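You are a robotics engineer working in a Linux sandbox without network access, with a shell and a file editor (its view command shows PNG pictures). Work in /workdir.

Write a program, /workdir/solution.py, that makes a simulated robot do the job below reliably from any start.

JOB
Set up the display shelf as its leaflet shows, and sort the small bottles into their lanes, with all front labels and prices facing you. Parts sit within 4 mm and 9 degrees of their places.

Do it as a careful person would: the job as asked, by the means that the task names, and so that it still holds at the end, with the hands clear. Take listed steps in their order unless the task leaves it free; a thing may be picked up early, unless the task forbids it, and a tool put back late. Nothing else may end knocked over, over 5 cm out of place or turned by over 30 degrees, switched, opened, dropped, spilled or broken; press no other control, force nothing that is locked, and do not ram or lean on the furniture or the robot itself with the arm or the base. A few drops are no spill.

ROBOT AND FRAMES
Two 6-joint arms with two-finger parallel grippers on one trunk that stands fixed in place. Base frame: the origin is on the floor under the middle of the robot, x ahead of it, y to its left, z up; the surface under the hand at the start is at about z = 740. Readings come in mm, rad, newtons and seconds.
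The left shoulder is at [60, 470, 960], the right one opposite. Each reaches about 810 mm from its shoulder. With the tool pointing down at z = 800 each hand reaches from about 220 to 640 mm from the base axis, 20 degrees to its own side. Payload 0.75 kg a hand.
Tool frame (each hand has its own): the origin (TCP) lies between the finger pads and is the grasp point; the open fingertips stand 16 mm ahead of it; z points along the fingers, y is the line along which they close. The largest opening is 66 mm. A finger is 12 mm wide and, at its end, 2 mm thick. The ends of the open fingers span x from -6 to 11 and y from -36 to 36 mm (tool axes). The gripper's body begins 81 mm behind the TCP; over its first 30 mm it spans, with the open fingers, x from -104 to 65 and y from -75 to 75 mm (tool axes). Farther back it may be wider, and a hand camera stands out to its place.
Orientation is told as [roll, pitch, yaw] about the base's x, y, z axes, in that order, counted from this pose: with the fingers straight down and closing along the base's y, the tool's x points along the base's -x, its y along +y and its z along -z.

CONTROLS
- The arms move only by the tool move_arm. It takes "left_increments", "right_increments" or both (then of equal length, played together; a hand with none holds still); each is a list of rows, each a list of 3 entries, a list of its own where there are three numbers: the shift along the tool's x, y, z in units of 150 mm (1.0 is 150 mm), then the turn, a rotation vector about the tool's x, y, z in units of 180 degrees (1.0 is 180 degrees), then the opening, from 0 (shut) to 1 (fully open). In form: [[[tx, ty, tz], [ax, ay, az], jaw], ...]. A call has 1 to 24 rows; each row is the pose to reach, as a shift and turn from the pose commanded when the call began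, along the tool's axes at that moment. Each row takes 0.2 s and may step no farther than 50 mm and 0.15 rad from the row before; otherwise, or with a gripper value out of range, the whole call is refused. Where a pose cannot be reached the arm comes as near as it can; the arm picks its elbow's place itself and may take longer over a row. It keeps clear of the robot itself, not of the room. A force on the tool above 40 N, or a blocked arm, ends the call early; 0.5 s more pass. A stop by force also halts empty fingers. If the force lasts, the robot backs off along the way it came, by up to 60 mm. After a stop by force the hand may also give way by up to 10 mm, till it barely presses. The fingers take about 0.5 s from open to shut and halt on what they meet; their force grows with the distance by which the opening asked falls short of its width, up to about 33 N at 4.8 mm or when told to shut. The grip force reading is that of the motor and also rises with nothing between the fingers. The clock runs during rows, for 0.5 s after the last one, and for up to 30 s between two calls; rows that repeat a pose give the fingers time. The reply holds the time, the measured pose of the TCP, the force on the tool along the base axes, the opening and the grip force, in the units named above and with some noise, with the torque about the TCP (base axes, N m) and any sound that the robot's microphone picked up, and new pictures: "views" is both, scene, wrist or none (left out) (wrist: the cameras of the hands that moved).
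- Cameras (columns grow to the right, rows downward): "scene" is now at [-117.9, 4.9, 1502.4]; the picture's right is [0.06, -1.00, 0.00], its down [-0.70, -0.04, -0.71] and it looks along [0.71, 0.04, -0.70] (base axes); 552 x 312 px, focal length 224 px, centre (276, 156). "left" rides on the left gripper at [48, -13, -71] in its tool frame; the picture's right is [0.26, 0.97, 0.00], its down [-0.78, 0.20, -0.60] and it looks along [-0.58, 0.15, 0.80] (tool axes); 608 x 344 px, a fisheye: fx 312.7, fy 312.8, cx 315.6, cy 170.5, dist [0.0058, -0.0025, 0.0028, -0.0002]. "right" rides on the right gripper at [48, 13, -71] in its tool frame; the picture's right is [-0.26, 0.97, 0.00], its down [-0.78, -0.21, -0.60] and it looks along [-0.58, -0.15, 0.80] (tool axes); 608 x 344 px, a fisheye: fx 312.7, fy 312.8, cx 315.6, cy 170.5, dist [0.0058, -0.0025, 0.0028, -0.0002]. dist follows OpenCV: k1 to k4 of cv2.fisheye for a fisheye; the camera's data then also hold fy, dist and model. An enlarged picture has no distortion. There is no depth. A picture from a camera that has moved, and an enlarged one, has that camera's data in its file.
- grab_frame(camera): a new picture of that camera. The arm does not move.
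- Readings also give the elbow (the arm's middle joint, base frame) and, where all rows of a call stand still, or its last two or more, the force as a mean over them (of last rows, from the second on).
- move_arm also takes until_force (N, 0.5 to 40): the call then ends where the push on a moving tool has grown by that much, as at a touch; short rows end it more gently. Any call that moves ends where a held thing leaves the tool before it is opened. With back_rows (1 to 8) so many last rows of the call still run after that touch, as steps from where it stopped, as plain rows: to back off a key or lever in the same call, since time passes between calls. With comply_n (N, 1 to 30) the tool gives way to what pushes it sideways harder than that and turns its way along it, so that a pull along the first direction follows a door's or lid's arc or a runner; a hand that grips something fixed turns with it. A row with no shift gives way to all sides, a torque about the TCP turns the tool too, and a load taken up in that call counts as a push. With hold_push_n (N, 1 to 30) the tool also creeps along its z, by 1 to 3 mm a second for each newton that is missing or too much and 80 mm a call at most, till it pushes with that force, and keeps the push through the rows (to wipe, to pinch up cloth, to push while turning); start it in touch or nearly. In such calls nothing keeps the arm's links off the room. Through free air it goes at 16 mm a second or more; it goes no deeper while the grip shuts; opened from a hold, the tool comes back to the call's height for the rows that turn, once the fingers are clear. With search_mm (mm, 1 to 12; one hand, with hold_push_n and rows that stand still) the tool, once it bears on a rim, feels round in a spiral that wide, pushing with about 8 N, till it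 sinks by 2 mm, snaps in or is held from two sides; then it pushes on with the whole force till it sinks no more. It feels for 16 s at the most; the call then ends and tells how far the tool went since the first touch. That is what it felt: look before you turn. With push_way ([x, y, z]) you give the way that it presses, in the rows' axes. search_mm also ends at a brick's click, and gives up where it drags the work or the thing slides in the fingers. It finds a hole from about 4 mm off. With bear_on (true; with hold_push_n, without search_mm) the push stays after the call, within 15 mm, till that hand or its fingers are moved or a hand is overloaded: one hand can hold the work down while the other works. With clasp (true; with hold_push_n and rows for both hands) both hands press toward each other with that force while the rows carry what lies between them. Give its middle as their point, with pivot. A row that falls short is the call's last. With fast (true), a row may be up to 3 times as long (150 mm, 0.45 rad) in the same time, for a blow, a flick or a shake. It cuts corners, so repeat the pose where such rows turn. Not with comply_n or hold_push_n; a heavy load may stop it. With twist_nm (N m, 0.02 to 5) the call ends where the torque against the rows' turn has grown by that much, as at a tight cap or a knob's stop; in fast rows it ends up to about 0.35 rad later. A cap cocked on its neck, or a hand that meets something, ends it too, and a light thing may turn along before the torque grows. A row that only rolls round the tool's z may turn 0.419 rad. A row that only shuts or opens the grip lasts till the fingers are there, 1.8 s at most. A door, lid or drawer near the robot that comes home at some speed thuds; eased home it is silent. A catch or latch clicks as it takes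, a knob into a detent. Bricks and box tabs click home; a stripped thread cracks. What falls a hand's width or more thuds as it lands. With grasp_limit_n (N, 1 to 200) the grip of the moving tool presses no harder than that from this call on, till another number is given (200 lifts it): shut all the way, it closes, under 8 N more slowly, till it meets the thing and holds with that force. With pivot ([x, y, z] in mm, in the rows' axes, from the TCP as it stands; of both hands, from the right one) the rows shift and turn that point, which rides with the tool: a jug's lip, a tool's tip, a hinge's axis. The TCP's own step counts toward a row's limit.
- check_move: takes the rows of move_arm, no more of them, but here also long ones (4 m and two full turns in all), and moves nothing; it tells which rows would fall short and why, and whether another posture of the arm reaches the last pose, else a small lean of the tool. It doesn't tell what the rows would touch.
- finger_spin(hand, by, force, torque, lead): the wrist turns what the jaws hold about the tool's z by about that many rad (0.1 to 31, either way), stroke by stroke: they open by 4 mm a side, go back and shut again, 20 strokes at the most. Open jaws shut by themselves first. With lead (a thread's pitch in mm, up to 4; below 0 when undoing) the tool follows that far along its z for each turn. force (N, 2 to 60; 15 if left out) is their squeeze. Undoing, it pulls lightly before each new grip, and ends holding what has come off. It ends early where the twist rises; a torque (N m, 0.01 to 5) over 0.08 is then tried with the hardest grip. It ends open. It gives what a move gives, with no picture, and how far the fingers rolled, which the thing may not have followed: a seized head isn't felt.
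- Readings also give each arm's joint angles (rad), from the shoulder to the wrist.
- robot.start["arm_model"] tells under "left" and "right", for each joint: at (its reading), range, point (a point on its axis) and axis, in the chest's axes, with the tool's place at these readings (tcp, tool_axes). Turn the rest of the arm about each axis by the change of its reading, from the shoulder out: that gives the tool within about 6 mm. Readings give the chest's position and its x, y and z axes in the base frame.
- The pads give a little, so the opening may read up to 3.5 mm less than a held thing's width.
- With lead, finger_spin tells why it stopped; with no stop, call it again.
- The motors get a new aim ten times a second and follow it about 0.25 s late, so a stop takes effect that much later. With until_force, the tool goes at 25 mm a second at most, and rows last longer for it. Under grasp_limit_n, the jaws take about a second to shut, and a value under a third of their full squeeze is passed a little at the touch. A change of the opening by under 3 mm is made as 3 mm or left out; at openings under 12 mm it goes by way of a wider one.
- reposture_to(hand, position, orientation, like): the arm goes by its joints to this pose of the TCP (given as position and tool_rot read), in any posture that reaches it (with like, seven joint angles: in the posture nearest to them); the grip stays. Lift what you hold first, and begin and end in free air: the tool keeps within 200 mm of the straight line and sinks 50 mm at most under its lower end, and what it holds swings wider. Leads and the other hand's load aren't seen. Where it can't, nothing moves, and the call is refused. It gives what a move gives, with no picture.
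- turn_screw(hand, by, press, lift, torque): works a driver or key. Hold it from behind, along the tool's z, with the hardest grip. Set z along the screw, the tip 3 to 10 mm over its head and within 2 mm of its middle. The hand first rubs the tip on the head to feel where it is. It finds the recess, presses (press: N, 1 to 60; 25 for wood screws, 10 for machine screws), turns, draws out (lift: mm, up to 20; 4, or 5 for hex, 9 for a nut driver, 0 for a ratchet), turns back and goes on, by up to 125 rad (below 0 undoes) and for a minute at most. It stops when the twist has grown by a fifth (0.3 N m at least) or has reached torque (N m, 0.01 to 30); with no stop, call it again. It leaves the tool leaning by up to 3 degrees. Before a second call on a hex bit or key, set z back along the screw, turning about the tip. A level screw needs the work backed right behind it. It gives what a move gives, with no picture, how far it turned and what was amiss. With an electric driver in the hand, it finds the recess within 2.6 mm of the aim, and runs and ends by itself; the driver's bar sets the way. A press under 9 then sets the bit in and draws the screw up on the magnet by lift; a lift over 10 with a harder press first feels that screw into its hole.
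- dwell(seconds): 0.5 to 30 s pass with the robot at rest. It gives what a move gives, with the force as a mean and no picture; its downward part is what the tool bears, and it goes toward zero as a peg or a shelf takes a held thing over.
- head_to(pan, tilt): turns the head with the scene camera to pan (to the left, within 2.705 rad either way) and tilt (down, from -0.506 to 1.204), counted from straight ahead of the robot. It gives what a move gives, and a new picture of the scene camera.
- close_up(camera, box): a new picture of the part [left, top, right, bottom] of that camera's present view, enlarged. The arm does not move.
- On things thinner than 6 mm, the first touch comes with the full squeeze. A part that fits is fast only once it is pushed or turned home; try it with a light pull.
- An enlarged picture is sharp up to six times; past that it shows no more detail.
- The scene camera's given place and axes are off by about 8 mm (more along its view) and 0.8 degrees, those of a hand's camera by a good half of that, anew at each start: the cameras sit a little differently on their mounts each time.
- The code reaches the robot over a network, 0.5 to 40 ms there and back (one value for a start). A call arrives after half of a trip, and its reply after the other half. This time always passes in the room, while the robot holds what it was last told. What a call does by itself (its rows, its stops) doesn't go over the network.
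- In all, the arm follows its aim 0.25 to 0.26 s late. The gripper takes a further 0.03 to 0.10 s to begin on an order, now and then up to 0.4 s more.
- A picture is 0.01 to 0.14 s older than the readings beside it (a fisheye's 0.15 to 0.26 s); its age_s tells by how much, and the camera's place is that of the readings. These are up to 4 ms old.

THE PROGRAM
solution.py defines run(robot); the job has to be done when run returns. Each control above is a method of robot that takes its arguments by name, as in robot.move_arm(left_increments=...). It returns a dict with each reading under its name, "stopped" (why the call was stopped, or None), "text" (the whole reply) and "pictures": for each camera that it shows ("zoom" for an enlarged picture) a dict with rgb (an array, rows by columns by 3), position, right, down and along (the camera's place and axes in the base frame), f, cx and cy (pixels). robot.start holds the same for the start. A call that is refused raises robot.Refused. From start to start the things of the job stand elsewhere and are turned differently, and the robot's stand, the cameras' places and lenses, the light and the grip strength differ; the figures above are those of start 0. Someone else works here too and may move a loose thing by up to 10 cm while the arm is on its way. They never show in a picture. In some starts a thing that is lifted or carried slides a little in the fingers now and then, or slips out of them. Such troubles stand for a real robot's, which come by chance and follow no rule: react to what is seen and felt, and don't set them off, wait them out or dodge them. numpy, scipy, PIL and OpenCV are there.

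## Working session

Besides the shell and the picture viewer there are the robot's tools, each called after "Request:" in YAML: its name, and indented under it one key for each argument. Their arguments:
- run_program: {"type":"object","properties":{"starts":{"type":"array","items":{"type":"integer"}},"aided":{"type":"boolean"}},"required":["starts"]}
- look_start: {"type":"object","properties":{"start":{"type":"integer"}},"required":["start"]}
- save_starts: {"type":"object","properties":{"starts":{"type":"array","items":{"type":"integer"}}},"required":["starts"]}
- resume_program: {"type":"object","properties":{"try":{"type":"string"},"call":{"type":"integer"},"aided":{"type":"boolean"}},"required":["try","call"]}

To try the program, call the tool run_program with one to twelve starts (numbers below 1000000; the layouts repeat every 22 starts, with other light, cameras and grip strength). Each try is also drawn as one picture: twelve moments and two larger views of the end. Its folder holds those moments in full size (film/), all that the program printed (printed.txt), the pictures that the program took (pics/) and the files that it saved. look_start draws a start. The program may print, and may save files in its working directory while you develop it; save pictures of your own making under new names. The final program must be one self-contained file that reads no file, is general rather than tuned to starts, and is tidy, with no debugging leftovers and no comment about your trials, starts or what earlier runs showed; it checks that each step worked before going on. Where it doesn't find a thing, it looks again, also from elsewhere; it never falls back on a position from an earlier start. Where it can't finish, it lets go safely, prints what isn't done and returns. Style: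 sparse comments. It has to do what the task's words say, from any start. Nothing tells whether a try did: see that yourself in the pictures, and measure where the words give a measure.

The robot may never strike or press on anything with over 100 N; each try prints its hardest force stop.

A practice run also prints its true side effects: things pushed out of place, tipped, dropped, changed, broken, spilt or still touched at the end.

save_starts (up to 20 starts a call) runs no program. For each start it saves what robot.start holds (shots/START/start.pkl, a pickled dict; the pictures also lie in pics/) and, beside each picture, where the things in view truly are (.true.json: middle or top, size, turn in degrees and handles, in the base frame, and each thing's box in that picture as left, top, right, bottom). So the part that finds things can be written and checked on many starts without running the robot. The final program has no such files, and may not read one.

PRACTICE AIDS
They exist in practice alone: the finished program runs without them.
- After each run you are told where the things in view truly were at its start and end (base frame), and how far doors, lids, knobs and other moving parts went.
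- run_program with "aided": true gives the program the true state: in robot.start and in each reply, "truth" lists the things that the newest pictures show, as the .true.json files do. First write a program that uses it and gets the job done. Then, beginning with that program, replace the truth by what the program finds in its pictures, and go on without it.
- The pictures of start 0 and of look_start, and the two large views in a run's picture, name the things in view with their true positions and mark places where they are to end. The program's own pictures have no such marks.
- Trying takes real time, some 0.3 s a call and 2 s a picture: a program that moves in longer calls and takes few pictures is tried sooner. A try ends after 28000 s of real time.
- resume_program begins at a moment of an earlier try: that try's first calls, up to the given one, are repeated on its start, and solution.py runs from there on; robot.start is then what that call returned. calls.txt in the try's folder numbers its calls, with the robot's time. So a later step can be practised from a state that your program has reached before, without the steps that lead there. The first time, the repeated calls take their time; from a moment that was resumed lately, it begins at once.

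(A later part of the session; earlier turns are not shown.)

```bash
cd /workdir && cat src/c_vision.py src/c_wide.py
```

```text
# ---------------------------------------------------------------- fitting models to pictures

def log_colour(rgb):
    return np.log(rgb + np.float32(14))


class Shot:
    """An enlarged picture, and the frame of the camera that took it."""

    def __init__(self, picture, camera):
        self.rgb = np.asarray(picture["rgb"], np.float32)
        self.f, self.centre = picture["f"], np.array([picture["cx"], picture["cy"]]) - 0.5
        self.size = np.array(self.rgb.shape[1::-1])
        self.camera, self.smooth = camera, cv2.GaussianBlur(self.rgb, (0, 0), 0.7)

    def pixels(self, points):
        return points[..., :2] / np.maximum(points[..., 2:], 1.0) * self.f + self.centre

    def inside(self, pixels, margin=3):
        return ((pixels > margin) & (pixels < self.size - 1 - margin)).all(-1)

    def colours(self, pixels, image=None):
        image, flat = self.rgb if image is None else image, np.float32(pixels).reshape(1, -1, 2)
        found = [cv2.remap(image, flat[:, first:first + 30000], None, cv2.INTER_LINEAR, borderMode=cv2.BORDER_REPLICATE)
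                 for first in range(0, flat.shape[1], 30000)]
        return np.hstack(found).reshape(*pixels.shape[:-1], 3)

    def cast(self, pixels, bodies):
        """What the models show at these pixels: depth, colour (nan if unknown) and the body's index."""
        eye = self.camera.T
        rays = np.c_[(pixels - self.centre) / self.f, np.ones(len(pixels))]
        depth = (TABLE_Z - 3 - eye[2, 3]) / np.minimum(rays @ eye[2, :3], -0.01)
        on_table = (np.abs(apply(eye, rays * depth[:, None])[:, :2] - (470, 60)) < (310, 540)).all(1)
        colour = np.where(on_table[:, None], np.array(WOOD, float), np.nan)
        owner = np.full(len(pixels), -1)
        u, v = pixels.T
        for index, (shape, T) in enumerate(bodies):
            seen = inv(eye) @ T
            boxes = apply(seen, shape.boxes)
            flat = self.pixels(boxes)
            low, high = flat.min(1), flat.max(1)
            near = boxes[..., 2].min(1) < 1
            low[near], high[near] = -1e5, 1e5
            shown = np.flatnonzero((boxes[..., 2].max(1) > 1) & (high > 0).all(1) & (low < self.size).all(1))
            origin = inv(seen)[:3, 3]
            for k in shown:
                at = np.flatnonzero((u > low[k, 0]) & (u < high[k, 0]) & (v > low[k, 1]) & (v < high[k, 1]))
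                if not len(at):
                    continue
                normals, offsets, paint = shape.solids[k]
                slope = rays[at] @ (seen[:3, :3] @ normals.T) + 1e-12
                reach = (offsets - normals @ origin) / slope
                entries = np.where(slope < 0, reach, -1e9)
                entry = entries.max(1)
                hit = (entry < np.where(slope > 0, reach, 1e9).min(1)) & (entry > 12) & (entry < depth[at])
                at = at[hit]
                depth[at], owner[at] = entry[hit], index
                colour[at] = np.nan if paint is None else paint
                if shape.patches:
                    colour[at] = shape.printed(origin + rays[at] @ seen[:3, :3] * depth[at, None], paint)
                rise = (normals @ T[2, :3])[entries[hit].argmax(1)]
                colour[at] *= (0.64 + np.maximum(0.36 * rise, 0.2 * rise))[:, None]
        return depth, colour, owner

    def surface(self, bodies):
        """Points of the first body, in its own axes, that show clear of its outline, and their log colours."""
        shape, T = bodies[0]
        seen = inv(self.camera.T) @ T
        box = self.pixels(apply(seen, shape.corners)).clip(0, self.size - 1)
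        step, scale = np.ptp(box, axis=0).max() / 120 + 0.01, self.f / norm(seen[:3, 3])
        grid = np.stack(np.meshgrid(*(np.arange(a, b + step, step) for a, b in zip(box.min(0), box.max(0)))), -1)
        depth, _, owner = (a.reshape(*grid.shape[:2], -1) for a in self.cast(grid.reshape(-1, 2), bodies))
        shown = distance_transform_edt(np.pad(owner[..., 0] == 0, 1))[1:-1, 1:-1] * step > 2 * scale
        points = apply(inv(seen), np.dstack([(grid - self.centre) / self.f * depth, depth]))
        colours = self.colours(grid, cv2.GaussianBlur(self.rgb, (0, 0), max(0.6 * scale, 0.5)))
        return points[shown], log_colour(colours[shown])


class Outline:
    """Points on the visible edges of some bodies, with the change of colour expected across each."""

    def __init__(self, shot, targets, bodies, gap=5.0, most=900):
        self.shot, self.bodies, parts = shot, bodies, []
        self.shades = np.unique(np.float32([-1, 1]) * min(shape.shading for shape, _ in targets))[:, None, None]
        for index, (shape, T) in enumerate(targets):
            seen = inv(shot.camera.T) @ T
            ends, faces = apply(seen, shape.edges[:, :2]), shape.edges[:, 2:] @ seen[:3, :3].T
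            facing = (faces * ends.mean(1, keepdims=True)).sum(2) < 0
            ends = ends[((facing[:, 0] != facing[:, 1]) | (shape.creases & facing[:, 0])) & (ends[..., 2].max(1) > 15)]
            length = np.minimum(norm(np.diff(shot.pixels(ends), axis=1)[:, 0], axis=1), 900)
            count = np.where(length > 2 * gap, 2 * (length / 2 / gap) ** 0.7, length / gap)
            count = np.diff(np.floor(np.r_[0, np.cumsum(count)])).astype(int)
            edge = np.repeat(np.arange(len(ends)), count)
            share = (np.arange(len(edge)) - (np.cumsum(count) - count)[edge] + 0.7) / (count[edge] + 0.4)
            along = ends[edge, 1] - ends[edge, 0]
            parts.append(np.c_[ends[edge, 0] + along * share[:, None], unit(along), np.full(len(edge), index)])
        rows = np.vstack(parts)
        rows = rows[(rows[:, 2] > 15) & shot.inside(shot.pixels(rows[:, :3]))]
        rows = rows[np.random.default_rng(0).permutation(len(rows))[:3 * most]]
        self.points, self.target = rows[:, :3], rows[:, 6].astype(int)
        self.pixels = shot.pixels(self.points)
        self.normals = unit(shot.pixels(self.points + rows[:, 3:6]) - self.pixels) @ [[0, 1], [-1, 0]]
        self.change, nearest = self.expected(0.8, slice(None))
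        depth = self.points[:, 2]
        keep = np.flatnonzero((norm(self.change, axis=1) > 0.22) & (nearest > depth - 5 - 6 * depth / shot.f))[:most]
        for field in ("points", "target", "pixels", "normals", "change"):
            setattr(self, field, getattr(self, field)[keep])

    def expected(self, width, some):
        pixels, sides = np.tile(self.pixels[some], (2, 1)), np.vstack([self.normals[some], -self.normals[some]])
        depth, colour, _ = self.shot.cast(pixels + sides * width, self.bodies)
        unknown = np.isnan(colour[:, 0])
        if unknown.any():
            colour[unknown] = self.shot.colours((pixels + sides * (width + 8))[unknown], self.shot.smooth)
        tone = log_colour(colour).reshape(2, -1, 3)
        return (tone[0] - tone[1]) * ~unknown.reshape(2, -1, 1).all(0), depth.reshape(2, -1).min(0)

    def motion(self, twists):
        """The points' shifts in the camera's axes for each direction of the state."""
        own = twists[self.target]
        return own[:, :3] + np.cross(own[:, 3:], self.points[:, :, None], axis=1)

    def across(self, motion):
        """The same, as pixels across the edges."""
        rays = self.points[:, :2] / self.points[:, 2:]
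        flat = (motion[:, :2] - rays[:, :, None] * motion[:, 2:]) * (self.shot.f / self.points[:, 2, None, None])
        return (flat * self.normals[:, :, None]).sum(1)

    def search(self, motion):
        """Coarse-to-fine random search of the prior; gives some good, distinct states."""
        rng, some = np.random.default_rng(1), slice(0, 260)
        across = self.across(motion)
        power = across.T @ across / len(across)
        width = np.clip(np.sqrt(np.trace(power)) / 2.5, 1.5, 20)
        states = rng.normal(size=(2500 if width > 3 else 600, len(power))) * 1.2
        states[0] = 0
        tone = log_colour(self.shot.rgb)
        points, motion = self.points[some].astype(np.float32), motion[some].astype(np.float32)
        while True:
            image = cv2.GaussianBlur(tone, (0, 0), width * 0.5)
            change = self.expected(width, some)[0] if width > 1.5 else self.change[some]
            gauge = (change / (norm(change, axis=1, keepdims=True) ** 2 + 0.1)).astype(np.float32)
            side = self.normals[some] * width
            scatter = np.linalg.cholesky(inv(2 * np.eye(len(power)) + power / (0.6 * width) ** 2))
            for scale in (1.0, 0.6, 0.6):
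                shifts = (states.astype(np.float32) @ motion.reshape(-1, len(power)).T).reshape(len(states), -1, 3)
                pixels = self.shot.pixels(points + shifts)
                step = self.shot.colours(pixels + side, image) - self.shot.colours(pixels - side, image)
                match = np.tanh(2 * np.einsum("knc,nc->kn", step, gauge)).sum(1)
                score = match / max((norm(change, axis=1) > 0.2).sum(), 30) - 0.003 * (states ** 2).sum(1)
                best = distinct(states[np.argsort(-score)[:200]], power, 0.5 * width, 24)
                parents = best[(len(best) * rng.random(500) ** 2).astype(int)]
                states = np.vstack([best, parents + scale * rng.normal(size=parents.shape) @ scatter.T])
            if width <= 1.5:
                return distinct(best, power, 1.5, 4)
            width = max(width / 2, 1.5)

    def measure(self, pixels, reach):
        """The offset across each edge, from these pixels to the picture's edge, and how clear that is."""
        steps = np.arange(-reach - 2, reach + 2.01, 0.5)
        strip = self.shot.colours(pixels[:, None] + self.normals[:, None] * steps[:, None], self.shot.smooth)
        changes = self.change + self.shades
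        lines = (strip * (unit(changes) / (strip.mean(1) + 14))[:, :, None]).sum(3)
        slope = (lines[..., 4:] - lines[..., :-4]).max(0)
        left, mid, right = slope[:, :-2], slope[:, 1:-1], slope[:, 2:]
        clarity = np.clip((mid - 0.025) / (0.22 * norm(changes, axis=2).min(0).clip(0.22, 1.5)[:, None]), 0, None)
        merit = np.where((mid >= left) & (mid > right), clarity / (1 + clarity), 0)
        merit *= np.exp(-0.5 * (steps[3:-3] / reach) ** 2)
        at = np.arange(len(pixels)), merit.argmax(1)
        fine = 0.25 * (right[at] - left[at]) / np.maximum(2 * mid[at] - left[at] - right[at], 1e-6)
        weight = np.minimum(clarity[at], 1) * (merit[at] > 0.15) * self.shot.inside(pixels)
        return steps[3:-3][at[1]] + np.clip(fine, -0.25, 0.25), weight

    def refine(self, motion, state, prior, slack, reaches):
        """Robust least squares from a state; gives it, its information and each point's agreement."""
        across = self.across(motion)
        noise = np.hypot(0.35, slack[self.target] * self.shot.f / self.points[:, 2])
        worth = np.minimum(40 / np.bincount(self.target)[self.target], 0.35) / noise ** 2
        for reach in reaches:
            offset, weight = self.measure(self.shot.pixels(self.points + motion @ state), reach)
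            aim = offset + across @ state
            for tolerance in (reach, reach / 2, reach / 4):
                agree = weight / (1 + ((aim - across @ state) / np.maximum(tolerance, 2 * noise)) ** 2) ** 2
                weighted = across.T * agree * worth
                information = np.eye(len(state)) + weighted @ across
                state = np.linalg.solve(information, weighted @ aim + prior)
        return state, information, weight * np.exp(-0.5 * ((aim - across @ state) / (0.6 + 1.5 * noise)) ** 2)


def distinct(states, power, gap, most):
    spots = states @ np.linalg.cholesky(power + 1e-9 * np.eye(len(power)))
    free, chosen = np.ones(len(states), bool), []
    while free.any() and len(chosen) < most:
        chosen.append(free.argmax())
        free &= norm(spots - spots[chosen[-1]], axis=1) > gap
    return states[chosen]


def fit(shot, things, bodies, least):
    """Fits things to a picture and, if that share of their edges agrees, takes it into the estimate.

    bodies() lists all that may show. Gives the share that agrees, less a toll for a surprising fit,
    or None if too little is in view.
    """
    belief, camera = shot.camera.belief, shot.camera
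    scale = np.array([1, 1, 1, 200, 200, 200])[:, None]
    rows = np.array([adjoint(inv(camera.T)) @ (thing.jacobian() - camera.jacobian()) for thing in things])
    basis = belief.basis(np.vstack(rows * scale))
    twists, slack = rows @ basis, np.array([thing.shape.slack for thing in things])
    before = [frame.local for frame in belief.frames]
    total, share = np.zeros(basis.shape[1]), None
    for lap in range(3):
        outline = Outline(shot, [(thing.shape, thing.T) for thing in things], bodies())
        if len(outline.points) < 14 or not len(total):
            share = None
            break
        motion = outline.motion(twists)
        starts = [0 * total] + ([] if lap else list(outline.search(motion)))
        tries = [outline.refine(motion, start, -total, slack, (3, 2) if lap else (4, 2.5)) for start in starts]
        step, information, agree = max(tries, key=lambda t: t[2].mean() - 0.003 * ((t[0] + total) ** 2).sum())
        belief.shift(basis @ step)
        total, share = total + step, agree.mean()
        if lap and np.abs(outline.across(motion) @ step).mean() < 0.5:
            break
    if share is not None and share >= least:
        belief.cov -= basis @ (np.eye(len(total)) - inv(information)) @ basis.T
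    else:
        for frame, local in zip(belief.frames, before):
            frame.local = local
    return share and share - np.clip(0.003 * (total @ total - len(total)), 0, 0.15)


def unshaded(values, points, level=0.0):
    """Values at points of a surface, less their mean and their smooth trend; level keeps some of the mean."""
    trends = np.c_[np.ones(len(points)), (points - points.mean(0)) / 20]
    return values - values @ trends @ inv(trends.T @ trends + len(points) * np.diag([level, 0.1, 0.1, 0.1])) @ trends.T


def colour_misfit(shape, points, tone):
    low = points[:, 2] < 118
    if low.sum() < 30:
        return 0.3
    misses = tone[low] - log_colour(shape.printed(points[low], shape.lofts[0][1]))
    misses += (unshaded(misses.mean(1), points[low], 0.03) - misses.mean(1))[:, None]
    return np.log1p((misses ** 2).mean(1) / 0.1).mean()


def label_odds(shape, points, tone, turns):
    """How likely each further turn of a round bottle is, by the lettering round it."""
    band = (points[:, 2] > shape.patches[0][2] + 2.5) & (points[:, 2] < shape.patches[0][3] - 3)
    points, cells = points[band], len(np.unique(points[band] // 5, axis=0))
    if cells < 15:
        return np.ones(len(turns))
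    seen = unshaded(tone[band].mean(1), points)
    wanted = [log_colour(shape.printed(apply(about("z", -turn), points), BLACK)).mean(1) for turn in turns]
    wanted = unshaded(np.array(wanted), points)
    gain = np.clip(wanted @ seen / ((wanted ** 2).sum(1) + 1e-9), 0.6, 1.4)
    misfits = ((seen - gain[:, None] * wanted) ** 2).mean(1) + 0.002
    return (misfits.min() / misfits) ** (cells / 6)


# ---------------------------------------------------------------- finding things anywhere on the table

def likeness(rgb, colour, leeway=1.0):
    wanted = log_colour(np.asarray(colour, np.float32))
    miss = log_colour(rgb) - wanted
    tint = miss.std(-1) / (0.045 + 0.3 * wanted.std(-1))
    return np.exp(-0.5 * (tint ** 2 + (miss.mean(-1) / 0.4) ** 2) / leeway ** 2)


def balanced(rgb):
    """The picture as it would be with the table in its usual colour."""
    sample, gain = rgb[::4, ::4].reshape(-1, 3), np.ones(3)
    for leeway in (0.6, 0.5, 0.4, 0.4, 0.4):
        gain = WOOD / np.average(sample + 1, axis=0, weights=likeness(sample * gain, WOOD, leeway) + 1e-9)
    return (rgb * gain.clip(0.55, 1.8)).astype(np.float32)


def detect(shot, shape, rests, most):
    """Places on the table where the picture has the edges of a shape in one of its resting poses, best first."""
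    eye, stress = shot.camera.T, np.float32(np.eye(3) - 0.2)
    ray = eye[:3, :3] @ np.r_[(shot.size / 2 - shot.centre) / shot.f, 1]
    middle = (eye[:3, 3] + ray * (TABLE_Z - eye[2, 3]) / min(ray[2], -0.3)).clip((350, -250, 0), (520, 370, 0))
    grid = np.mgrid[160:860:5, -650:800:5, 0:1].reshape(3, -1).T
    grid = grid[shot.inside(shot.pixels(apply(inv(eye), grid + (0, 0, TABLE_Z))))]
    width = 3 * shot.f / norm(eye[:3, 3] - middle - (0, 0, TABLE_Z))
    tone, found = cv2.GaussianBlur(log_colour(shot.rgb) @ stress, (0, 0), width / 2), []
    for rest in rests:
        body = [(shape, pose(*middle) @ rest)]
        outline = Outline(shot, body, body, gap=2.0, most=200)
        if len(outline.points) < 14 or not len(grid):
            continue
        change, places = np.float32(outline.expected(width, slice(None))[0] @ stress), grid
        change /= norm(change, axis=1, keepdims=True) + 0.1
        for count, kept in ((14, 6000), (45, 500), (200, 100)):
            pixels = shot.pixels(outline.points[:count, None] + (places - middle) @ eye[:3, :3]).astype(np.float32)
            side = np.float32(outline.normals[:count, None] * width)
            step = shot.colours(pixels + side, tone) - shot.colours(pixels - side, tone)
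            strength = np.sqrt(step ** 2 @ np.ones(3, np.float32) + 0.02)
            scores = ((step @ change[:count, :, None])[..., 0] / strength).mean(0)
            order = np.argsort(-scores)[:kept]
            places = places[order]
        found += [(score, pose(*place) @ rest) for score, place in zip(scores[order], places)]
    chosen = []
    for score, T in sorted(found, key=lambda entry: -entry[0]):
        if len(chosen) < most and all(norm(T[:2, 3] - other[:2, 3]) > 25 for _, other in chosen):
            chosen.append((score, T))
    return chosen
```

```bash
cd /workdir && cat src/d_kin.py src/e_plan.py
```

```text
# ---------------------------------------------------------------- arms

UPPER_ARM, FOREARM, TOOL, ELBOW_CRANK = 305.9, 300.0, 199.7, 0.1958
FULL_OPENING = 66.0


def swung(heading, pitch):
    """A stack of rotations: about y by the pitch, then about z by the heading."""
    a, b, c, d = np.cos(heading), np.sin(heading), np.cos(pitch), np.sin(pitch)
    return np.array([[a * c, -b, a * d], [b * c, a, b * d], [-d, 0 * d, c]]).transpose(2, 0, 1)


class Chain:
    """One arm, from its shoulder: base turn, shoulder, elbow and a spherical wrist."""

    def __init__(self, model):
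        self.sense = model["axis"][0][2]
        self.low, self.high = np.delete(model["range"], 2, axis=0).T + [[0.01], [-0.01]]
        self.low[2], self.low[4] = ELBOW_CRANK + 0.28, 0.15

    def forward(self, q):
        """The poses of the upper arm, the forearm and the tool, and each joint's screw."""
        upper = about("z", self.sense * q[0]) @ about("y", q[1] + ELBOW_CRANK)
        fore = upper @ pose(z=UPPER_ARM) @ about("y", q[2] - ELBOW_CRANK)
        wrist = fore @ pose(z=FOREARM) @ about("z", self.sense * q[3])
        tool = wrist @ about("y", q[4]) @ about("z", self.sense * q[5]) @ pose(z=TOOL)
        points = np.array([T[:3, 3] for T in (upper, upper, fore, wrist, wrist, wrist)])
        axes = np.array([(0, 0, self.sense), upper[:3, 1], upper[:3, 1],
                         self.sense * fore[:3, 2], wrist[:3, 1], self.sense * tool[:3, 2]])
        return upper, fore, tool, np.c_[np.cross(points, axes), axes]

    def inverse(self, tools):
        """Joint angles for a stack of poses, with the elbow up and the wrist bent down."""
        x, y, z = (tools[:, :3, 3] - TOOL * tools[:, :3, 2]).T
        out, heading = np.hypot(x, y), np.arctan2(y, x)
        bend = np.arccos(((out ** 2 + z ** 2 - UPPER_ARM ** 2 - FOREARM ** 2) / (2 * UPPER_ARM * FOREARM)).clip(-1, 1))
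        upper = np.arctan2(out, z) - np.arctan2(FOREARM * np.sin(bend), UPPER_ARM + FOREARM * np.cos(bend))
        M = swung(heading, upper + bend).transpose(0, 2, 1) @ tools[:, :3, :3]
        return np.c_[self.sense * heading, upper - ELBOW_CRANK, bend + ELBOW_CRANK,
                     self.sense * np.arctan2(M[:, 1, 2], M[:, 0, 2]), np.arccos(np.clip(M[:, 2, 2], -1, 1)),
                     self.sense * np.arctan2(M[:, 2, 1], -M[:, 2, 0])]


class JointErrors(Frame):
    """What each joint's true angle has over its reading: a zero error, and a give under the load."""

    def nudge(self, step):
        self.local = self.local + step.reshape(2, 6)


class Hand(Frame):
    """A gripper's true pose: the read joints, their errors, and a small rest that changes as it moves."""
    REST = spread(0.5, 0.5, 0.5, 0.14, 0.14, 0.14)

    def __init__(self, belief, chain, shoulder):
        self.chain, self.q, self.load, self.signs = chain, np.zeros(6), np.zeros(6), np.ones(6)
        self.base = Frame(belief, shoulder, spread(5, 5, 3, 0.3, 0.3, 0.1))
        self.errors = JointErrors(belief, np.zeros((2, 6)), DEG * np.array([0.7, 0.7, 0.7, 2.2, 2.2, 2.2] + 6 * [0.15]))
        super().__init__(belief, np.eye(4), self.REST)

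    @property
    def offsets(self):
        return self.errors.local[0] * self.signs + self.errors.local[1] * self.load

    @property
    def T(self):
        return self.base.T @ self.chain.forward(self.q + self.offsets)[2] @ self.local

    def jacobian(self):
        J = super().jacobian() + self.base.jacobian()
        screws = adjoint(self.base.T) @ self.chain.forward(self.q + self.offsets)[3].T
        J[:, self.errors.span] = np.c_[screws * self.signs, screws * self.load]
        return J

    def follow(self, q, load):
        kept = np.exp(-0.02 - 2 * np.abs(q - self.q).max())
        self.q, self.load, self.local = q, load, between(np.eye(4), self.local, [kept])[0]
        self.belief.cov[self.span] *= kept
        self.belief.cov[:, self.span] *= kept
        self.loosen(self.REST * np.sqrt(1 - kept ** 2))


def camera_pose(picture):
    axes = np.array([picture["right"], picture["down"], picture["along"]]).T
    return pose(*picture["position"], turn=Rotation.from_matrix(axes).as_rotvec())


class Arm:
    """Moves a hand's true pose along straight lines, making up for the soft joints' sag and friction."""
    # For each joint, the command less the reading: a bias, by the way it last turned, and for a N m of load.
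    LAG = np.array([[0, -14, -5, 0, -1, 0], [3, 12, 8, 3, 4, 3], [-7, -7, -7, -30, -55, -55]]).T / 1000
    LAG_SPREAD = np.array([6 * [5], 6 * [3], [4, 4, 4, 20, 35, 35]]).T / 1000

    def __init__(self, robot, side, belief):
        start, model = robot.start, robot.start["arm_model"][side]
        self.robot, self.side, self.chain = robot, side, Chain(model)
        self.shoulder = pose(*np.add(model["point"][1], np.round(start["chest position"])))
        self.hand = Hand(belief, self.chain, self.shoulder)
        self.held, self.picks, self.width, self.opening = None, [], np.inf, FULL_OPENING
        self.read(start)
        self.command = self.reading
        self.camera = Frame(belief, inv(self.reading) @ camera_pose(start["pictures"][side]),
                            spread(3, 3, 6, 0.35, 0.35, 0.35), self.hand, name=side)
        self.rest = pose(250, np.sign(self.shoulder[1, 3]) * 540, 1080) @ DOWN
        self.lag, self.lag_cov = self.LAG.copy(), np.array([np.diag(sigma ** 2) for sigma in self.LAG_SPREAD])
        self.way = np.zeros(6)

    def read(self, reply):
        turn = Rotation.from_euler("xyz", reply[self.side + "_tool_rot"]).as_rotvec()
        self.reading = pose(*reply[self.side + "_position"], turn=turn) @ DOWN
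        if abs(reply[self.side + "_grip_width"] - self.width) > 0.05:
            self.width = reply[self.side + "_grip_width"]
            self.hand.shape = finger_shape(self.width)
        q = self.chain.inverse((inv(self.shoulder) @ self.reading)[None])[0]
        self.hand.follow(q, self.load(q))
        self.hand.signs[4] = np.copysign(1, reply[self.side + "_joint angles"][5])

    def load(self, q):
        """The held thing's torque on each joint, in N m."""
        if self.held is None:
            return np.zeros(6)
        _, _, tool, screws = self.chain.forward(q)
        weight = np.array([0, 0, -0.00981 * self.held.kind.mass])
        middle = apply(tool @ self.held.local, (0, 0, 0.42 * self.held.shape.high[2]))
        return screws @ np.r_[weight, np.cross(middle, weight)]

    def bodies(self):
        upper, fore, _, _ = self.chain.forward(self.hand.q)
        return [(PALM, self.hand.T), (LINK, self.shoulder @ upper), (LINK, self.shoulder @ fore)]

    def solve(self, poses):
        """The joint readings for these true poses, and the least room that they leave to a joint's limit."""
        q = self.chain.inverse(inv(self.hand.base.T) @ poses @ inv(self.hand.local)) - self.hand.offsets
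        return q, (np.minimum(q - self.chain.low, self.chain.high - q) * (1, 1, 0.4, 1, 1, 1)).min(1)

    def call(self, name, **arguments):
        try:
            reply = getattr(self.robot, name)(**arguments)
        except self.robot.Refused as refusal:
            raise Trouble(f"the {self.side} arm refused a move: {refusal}") from None
        self.read(reply)
        if reply["stopped"] or "out of reach" in reply["text"]:
            self.command = self.holding(self.hand.q)
            if name == "move_arm":
                self.anchor()
            raise Trouble(f"the {self.side} arm stopped: {reply['stopped'] or 'out of reach'}")

    def send(self, commands, **options):
        rows, last = [], self.command
        for command in commands:
            distance, angle = apart(last, command)
            count = int(max(distance / 48, angle / 0.145)) + 1
            rows, last = rows + list(between(last, command, np.arange(1, count + 1) / count)), command
        for first in range(0, len(rows), 24):
            steps = inv(self.command) @ rows[first:first + 24]
            increments = [[(step[:3, 3] / 150).tolist(), (turn_of(step) / np.pi).tolist(), self.opening / FULL_OPENING]
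                          for step in steps]
            self.call("move_arm", **{self.side + "_increments": increments}, **options)
            self.command = rows[first:first + 24][-1]

    def go(self, goal, pace=1.0, free=True):
        """One eased straight move. A move in free air also teaches how far each joint trails its command."""
        start, before = self.hand.T, self.hand.q
        distance, angle = apart(start, goal)
        span = max(distance / 38 / pace, angle / 0.125 / pace, np.abs(self.solve(goal[None])[0] - before).max() / 0.14)
        if span > 19 and distance + 130 * angle > 30:
            self.go(between(start, goal, [0.5])[0], pace, free)
            return self.go(goal, pace, free)
        count = int(np.ceil(span + 3 if span > 3 else 2 * np.sqrt(3 * span))) + 1
        speeds = np.minimum(np.minimum(np.arange(count) + 0.7, np.arange(count)[::-1] + 0.1), 3)
        path, room = self.solve(between(start, goal, np.cumsum(speeds) / speeds.sum()))
        if room[-1] < -0.046:
            raise Trouble(f"the {self.side} arm cannot reach its aim")
        commands = []
        for q, step in zip(path, np.diff(path, axis=0, prepend=[before])):
            self.way = np.clip(self.way + step / 0.001, -1, 1)
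            commands.append(self.holding(q))
        self.send(commands)
        if free:
            self.learn(path[-1].clip(self.chain.low, self.chain.high) - self.hand.q, np.abs(path[-1] - before).max())

    def holding(self, q):
        """The command under which the joints come to rest at these readings."""
        aim = q + self.lag[:, 0] + self.lag[:, 1] * self.way + self.lag[:, 2] * self.load(q)
        return self.shoulder @ self.chain.forward(np.clip(aim, self.chain.low, self.chain.high))[2]

    def learn(self, miss, travel):
        self.lag_cov += np.diag([0.0012 ** 2 + 0.003 ** 2 * min(travel, 1), 0.0003 ** 2, 0.0003 ** 2])
        row = np.c_[np.ones(6), self.way, self.load(self.hand.q)]
        cross = np.einsum("jab,jb->ja", self.lag_cov, row)
        gain = cross / ((cross * row).sum(1, keepdims=True) + 0.003 ** 2)
        self.lag += gain * np.clip(miss, -0.02, 0.02)[:, None]
        self.lag = self.lag.clip(self.LAG - 3 * self.LAG_SPREAD, self.LAG + 3 * self.LAG_SPREAD)
        self.lag_cov -= gain[:, :, None] * cross[:, None]

    def grip(self, opening, force=200):
        self.opening = float(opening)
        self.send([self.command], grasp_limit_n=force)

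    def squeeze(self, kind, force=200):
        """Grips and tells whether a part is there. The fingers do not snap shut if it slips out."""
        self.grip(max(kind.thickness - 6, 0), force)
        return self.opening + 0.8 < self.width < kind.thickness + 5

    def anchor(self):
        """Commands the present pose outright, so that the increments count from a known pose again."""
        aim = self.holding(self.hand.q)
        self.call("reposture_to", hand=self.side, position=aim[:3, 3].tolist(),
                  orientation=Rotation.from_matrix((aim @ DOWN)[:3, :3]).as_euler("xyz").tolist(),
                  like=np.insert(self.hand.q, 2, 0).tolist())
        self.command = aim


# ---------------------------------------------------------------- planning

@dataclass(eq=False)
class Seat:
    """Where a part can stand: in a holder, or on the table. Its approach is a list of offsets, far to near."""
    holder: Frame
    local: np.ndarray
    approach: list
    play: np.ndarray

    @property
    def T(self):
        return self.at((0, 0, 0))

    def at(self, offset):
        return (np.eye(4) if self.holder is None else self.holder.T) @ pose(*offset) @ self.local

    def turned(self, angle):
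        return Seat(self.holder, self.local @ about("z", angle), self.approach, self.play)


class Relief:
    """The height of what stands on the table, for telling where a hand can be."""
    CELL, CORNER, SIZE = 2, np.array([100, -760]), np.array([420, 820])

    def __init__(self, things):
        points = np.vstack([apply(thing.T, thing.shape.skin) for thing in things] + [[0, 0, 0]])
        heights = np.full(self.SIZE, TABLE_Z, np.float32)
        np.maximum.at(heights, self.cells(points.T), np.float32(points[:, 2]))
        self.grown = {0: cv2.morphologyEx(heights, cv2.MORPH_CLOSE, np.ones((5, 5)))}

    def cells(self, points):
        return tuple(((points[k] - self.CORNER[k]) / self.CELL).astype(int).clip(0, self.SIZE[k] - 1) for k in (0, 1))

    def under(self, cloud, margin):
        """For each point of a cloud, given as x, y and z, whether all things stay that far from it."""
        if margin not in self.grown:
            disc = cv2.getStructuringElement(cv2.MORPH_ELLIPSE, 2 * [margin // self.CELL * 2 + 1])
            self.grown[margin] = cv2.dilate(self.grown[0], disc) + margin
        return cloud[2] > self.grown[margin][self.cells(cloud)]

    def clears(self, poses, points, margin):
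        """For each pose, whether the points that it carries keep the margin."""
        cloud = np.float32(poses[:, :3, :3]) @ np.float32(points.T) + np.float32(poses[:, :3, 3:])
        return self.under(cloud.transpose(1, 0, 2), margin).all(1)

    def admits(self, arm, poses, points, margin):
        """The same for a hand with its forearm, where the arm can take the pose at all."""
        q, room = arm.solve(poses)
        free = (room > 0) & self.clears(poses, points, margin)
        free[free] = self.clears(poses[free], PALM.skin, margin)
        if free.any():
            fore = poses @ pose(z=-TOOL)
            fore[:, :3, :3] = swung(arm.chain.sense * q[:, 0], q[:, 1] + q[:, 2])
            free[free] = self.clears(fore[free] @ pose(z=-FOREARM), LINK.skin, margin)
        return free


def raised(T, heights):
    return np.array([pose(z=height) @ T for height in heights])


def roadmap(arm, start, goal, level):
    """Poses to pass by: round the start, and scattered along the way, toward the robot and above."""
    rng, ends = np.random.default_rng(2), arm.solve(np.array([start, goal]))[0]
    vias = [pose(*shift) @ start for shift in itertools.product((0, -30, -170), range(-110, 111, 22), (20, 50))]
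    for share in rng.uniform(-0.1, 1.1, 120).clip(0, 1):
        via = arm.chain.forward(ends[0] + share * (ends[1] - ends[0]))[2]
        if level:
            via = about("z", yaw_of(via @ inv(goal))) @ goal
        via[:3, 3] = start[:3, 3] + share * (goal - start)[:3, 3] + rng.uniform((-240, -90, 10), (30, 90, 220))
        vias.append(via)
    return vias


def find_path(arm, start, goal, points, relief, margin, level=False):
    """Straight moves from above the start to above the goal, by a best-first search that checks its edges late."""
    heights, back = np.arange(0, 226, 15), 0.35 * unit((arm.shoulder - start)[:2, 3])
    slanted = [pose(*back * height, height) @ start for height in heights[2:7]]
    nodes = np.vstack([raised(start, heights), raised(goal, heights), roadmap(arm, start, goal, level), slanted])
    rise, drop = np.full((2, len(nodes)), np.inf)
    rise[:len(heights)] = drop[len(heights):2 * len(heights)] = heights + 60 * (heights > 0)
    if arm.held:
        rise[-len(slanted):] = heights[2:7] + 800
    usable = relief.admits(arm, nodes, points, margin)
    nodes, rise, drop = nodes[usable], rise[usable], drop[usable]
    if np.isinf(rise.min(initial=np.inf) + drop.min(initial=np.inf)):
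        return None
    q, (distance, angle) = arm.solve(nodes)[0], apart(nodes[:, None], nodes)
    length = distance + 130 * angle
    costs = np.where((np.abs(q[:, None] - q).max(2) < 3.6) & (angle < 3), length + 120, np.inf)
    ahead = np.minimum((length + 120 + drop).min(1), drop)
    edges, reached = np.where(np.eye(len(nodes)), rise + ahead, np.inf), {}
    for _ in range(1500):
        last, node = np.unravel_index(edges.argmin(), edges.shape)
        spent, edges[last, node] = edges[last, node] - ahead[node], np.inf
        if np.isinf(spent):
            break
        poses = between(nodes[last], nodes[node], np.linspace(0, 1, int(length[last, node] / 12) + 3))
        if (relief.admits(arm, poses[2::5], points, margin).all() and relief.admits(arm, poses, points, margin).all()
                and np.abs(np.diff(arm.solve(poses)[0], axis=0)).max() < 0.3):
            reached[node] = reached.get(last, []) + [nodes[node]]
            if np.isfinite(drop[node]):
                return reached[node]
            halfway, room = arm.solve(between(nodes[node], nodes, np.full(len(nodes), 0.5)))
            smooth = (room > 0) & (np.abs(halfway - (q + q[node]) / 2).max(1) < 1.2)
            edges[node] = np.where(smooth, spent + costs[node] + ahead, np.inf)
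            edges[:, list(reached)] = np.inf
    return None


def approach_opening(kind, grasp=np.eye(4)):
    return kind.thickness + (11 + 2 * round(abs(grasp[0, 3])) if kind.flat else 24)


def reach_costs(arm, leeway, T, grasps, heights):
    """What each grasp costs at a pose, by the room that it leaves the joints there and on the way up."""
    room = np.array([arm.solve(lifted @ grasps)[1] for lifted in raised(T, heights)])
    least = room[:2].min(0) + leeway
    return np.where(least > 0.02, 0.1 / np.maximum(least, 0.02), np.inf) + 0.3 * (room < 0).sum(0)


def repeat_costs(arm, hands):
    """A grasp costs more each time that it has been tried."""
    gaps = [apart(hands, earlier) for earlier in arm.picks]
    return sum(0.6 * ((distance < 30) & (angle < 25 * DEG)) for distance, angle in gaps)


def grasp_cost(arm, kind, T, grasp, relief, eye, held=False):
    """The extra cost of a tight spot and of hiding the part from an eye; infinite if the hand would touch."""
    opening = approach_opening(kind, grasp)
    closing = finger_shape(opening if kind.flat else kind.thickness + 8)
    own = kind.shape.distance(apply(grasp, np.vstack([PALM.skin, closing.skin]))).min()
    poses, fingers = raised(T @ grasp, (0, 20)), finger_shape(opening).skin
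    for margin, cost in ((14, 0), (8, 0.4), (4, 1), (2, 2.5), (0, 5))[:5 if held else 4 * (own > 1.2)]:
        if relief.admits(arm, poses, fingers, margin).all():
            corners = apply(T, kind.shape.corners)
            sights = corners + unit(eye - corners) * np.arange(20, 330, 15)[:, None, None]
            hidden = PALM.distance(apply(inv(poses[0]), sights).reshape(-1, 3)).reshape(-1, 8).min(0) < 0
            return cost + 1.6 * hidden.mean()
    return np.inf


def carry_path(arm, kind, start, hold, seat, relief, margin):
    points = np.vstack([finger_shape(kind.thickness).skin, apply(inv(hold), kind.shape.skin)])
    return find_path(arm, start, seat.at(seat.approach[0]) @ hold, points, relief, margin, level=True)


@dataclass
class Hop:
    """One hand's carry or drag of a part to a seat, or its raising of a fallen bottle into a hold."""
    part: Frame
    arm: Arm
    grasp: np.ndarray
    seat: Seat
    cost: float
    hold: np.ndarray = None


def swing(T, grasp, hold):
    """The stages of a fallen bottle on its way up round its foot: its poses, and the hand's on it."""
    shares = np.linspace(0, 1, 5)
    return between(T, pose(z=10) @ upright(T), shares), between(grasp, hold, shares)


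def plan_raising(arms, part, relief, eye):
    """The cheapest grasp of a fallen bottle's cap that closes about level, so that it can turn between the pads."""
    kind, hops = part.kind, []
    for arm, spin, tilt, depth in itertools.product(arms, range(0, 360, 15), range(-135, 136, 15), (1, -3)):
        grasp, *holds = cap_grasps(kind.cap, itertools.product([spin], (tilt, -35, -20, 0, 20, 35, 50))) @ pose(z=depth)
        _, slant, down, _ = (part.T @ grasp)[2]
        if abs(slant) > 0.6 or down > -0.55:
            continue
        cost = grasp_cost(arm, kind, part.T, grasp, relief, eye) + repeat_costs(arm, part.T @ grasp)
        for hold in holds if np.isfinite(cost) else []:
            hands = np.matmul(*swing(part.T, grasp, hold))
            q, room = arm.solve(np.vstack([raised(hands[0], [60]), hands, raised(hands[-1], [30])]))
            if (room.min() > 0.02 and np.abs(np.diff(q, axis=0)).max() < 0.8
                    and relief.admits(arm, hands[1:], finger_shape(kind.thickness).skin, 4).all()):
                strain = 0.1 / room.min() + 6 * slant ** 2 + 2 * apart(grasp, hold)[1] - depth / 3
                hops.append(Hop(part, arm, grasp, None, cost + strain, hold))
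    return cheapest(hops)


def plan_dragging(arms, part, relief):
    """The shortest pull by its body that brings a fallen bottle's cap into the open."""
    skin, fingers, hops = part.shape.skin, finger_shape(FULL_OPENING).skin, []
    exposed = skin[relief.under(apply(pose(z=6) @ part.T, skin).T, 2)]
    moves = np.array([pose(x, y) @ about("z", angle * DEG) for angle in range(-60, 61, 20)
                      for x, y in itertools.product(range(-100, 101, 20), repeat=2) if x or y])
    lengths = np.dot((0.01, 1), apart(moves, np.eye(4)))
    for arm, height, turn in itertools.product(arms, (20, 45, 70), (0, np.pi)):
        heading = about("z", np.arctan2(part.T[1, 2], part.T[0, 2]) + turn)
        hand = pose(*apply(part.T, (0, 0, height)) + (0, 0, 7)) @ heading @ DOWN
        grasp = inv(part.T) @ hand
        ends = hand @ moves @ inv(grasp)
        roomy = relief.clears(pose(z=60) @ ends, part.kind.cap[None], 70) & relief.clears(pose(z=14) @ ends, skin, 8)
        for k in sorted(np.flatnonzero(roomy), key=lengths.item)[:40]:
            way = np.vstack([between(hand, hand @ moves[k], np.linspace(0, 1, 7)), raised(hand, [50])])
            if (relief.admits(arm, way, fingers, 6).all() and np.ptp(arm.solve(way)[0], axis=0).max() < 1.6
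                    and relief.clears(pose(z=6) @ way @ inv(grasp), exposed, 0).all()):
                cost = 6 + lengths[k] + repeat_costs(arm, hand) + abs(height - 45) / 50
                hops.append(Hop(part, arm, grasp, Seat(None, ends[k], [], None), cost))
                break
    return cheapest(hops)


def cheapest(hops):
    return min(filter(None, hops), key=lambda hop: hop.cost, default=None)


def plan_hop(arms, part, goals, relays, relief, eye):
    """The first hop of the cheapest way to one of the goals, with up to two changes of grip on relay seats.

    A table holds the cost of each grasp of each arm at each place; an entry is checked once a best way uses it.
    """
    kind, seats, held = part.kind, [None] + goals + relays, [arm.held is part for arm in arms]
    present = [inv(part.local) if any(held) else kind.holds[0]]
    grasps, holds = np.vstack([kind.grasps, present]), np.vstack([kind.holds, present])
    places = [(part.T, grasps, (0, 30) if kind.flat else (0, 48))]
    places += [(seat.T, holds, (0, seat.approach[0][2])) for seat in seats[1:]]
    leeway = np.r_[0 * kind.costs, 0.02]
    costs = np.r_[kind.costs / 2, 0] + [[reach_costs(arm, leeway, *place) for arm in arms] for place in places]
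    for side, arm in enumerate(arms):
        costs[0, side] += repeat_costs(arm, part.T @ grasps)
    if any(held):
        costs[0] = np.inf
    costs[0, :, -1] = np.where(held, 0, np.inf)
    costs, anew = costs.reshape(len(places), -1), np.tile(np.r_[0 * kind.costs, np.inf], len(arms))
    detours = np.array([apart(T, part.T)[0] + apart(T, goals[0].T)[0] for T, _, _ in places]) / 500
    checked, tried = np.isinf(costs) | (costs == 0), 0
    while tried < 25:
        holding, stages = [costs[0]], []
        for _ in range(3):
            stages.append((holding[-1] + costs).min(1) + detours + 4)
            holding.append((stages[-1][:, None] + costs)[1 + len(goals):].min(0, initial=np.inf) + anew)
        totals = np.array(stages)[:, 1:1 + len(goals)]
        if np.isinf(totals.min()):
            break
        last, place = np.add(np.unravel_index(totals.argmin(), totals.shape), (0, 1))
        used = []
        for stage in range(last, -1, -1):
            choice = (holding[stage] + costs[place]).argmin()
            used.append((place, choice))
            place = stage and (stages[stage - 1] + costs[:, choice])[1 + len(goals):].argmin() + 1 + len(goals)
            used.append((place, choice))
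        place, choice = next((pair for pair in used[::-1] if not checked[pair]), used[-2])
        side, k = divmod(choice, len(grasps))
        T, poses, _ = places[place]
        if not checked[place, choice]:
            same = choice - k + np.flatnonzero((poses == poses[k]).all((1, 2)))
            costs[place, same] += grasp_cost(arms[side], kind, T, poses[k], relief, eye, anew[choice] > 0)
            checked[place, same] = True
        elif carry_path(arms[side], kind, part.T @ grasps[k], holds[k], seats[place], relief, 8 if any(held) else 12):
            return Hop(part, arms[side], grasps[k], seats[place], totals.min())
        elif any(held):
            costs[place, choice], tried = np.inf, tried + 1
        else:
            costs[0, np.tile(apart(grasps, grasps[k])[1] < 20 * DEG, len(arms))] += 0.4
            costs[0, choice], tried = np.inf, tried + 1
    return None
```

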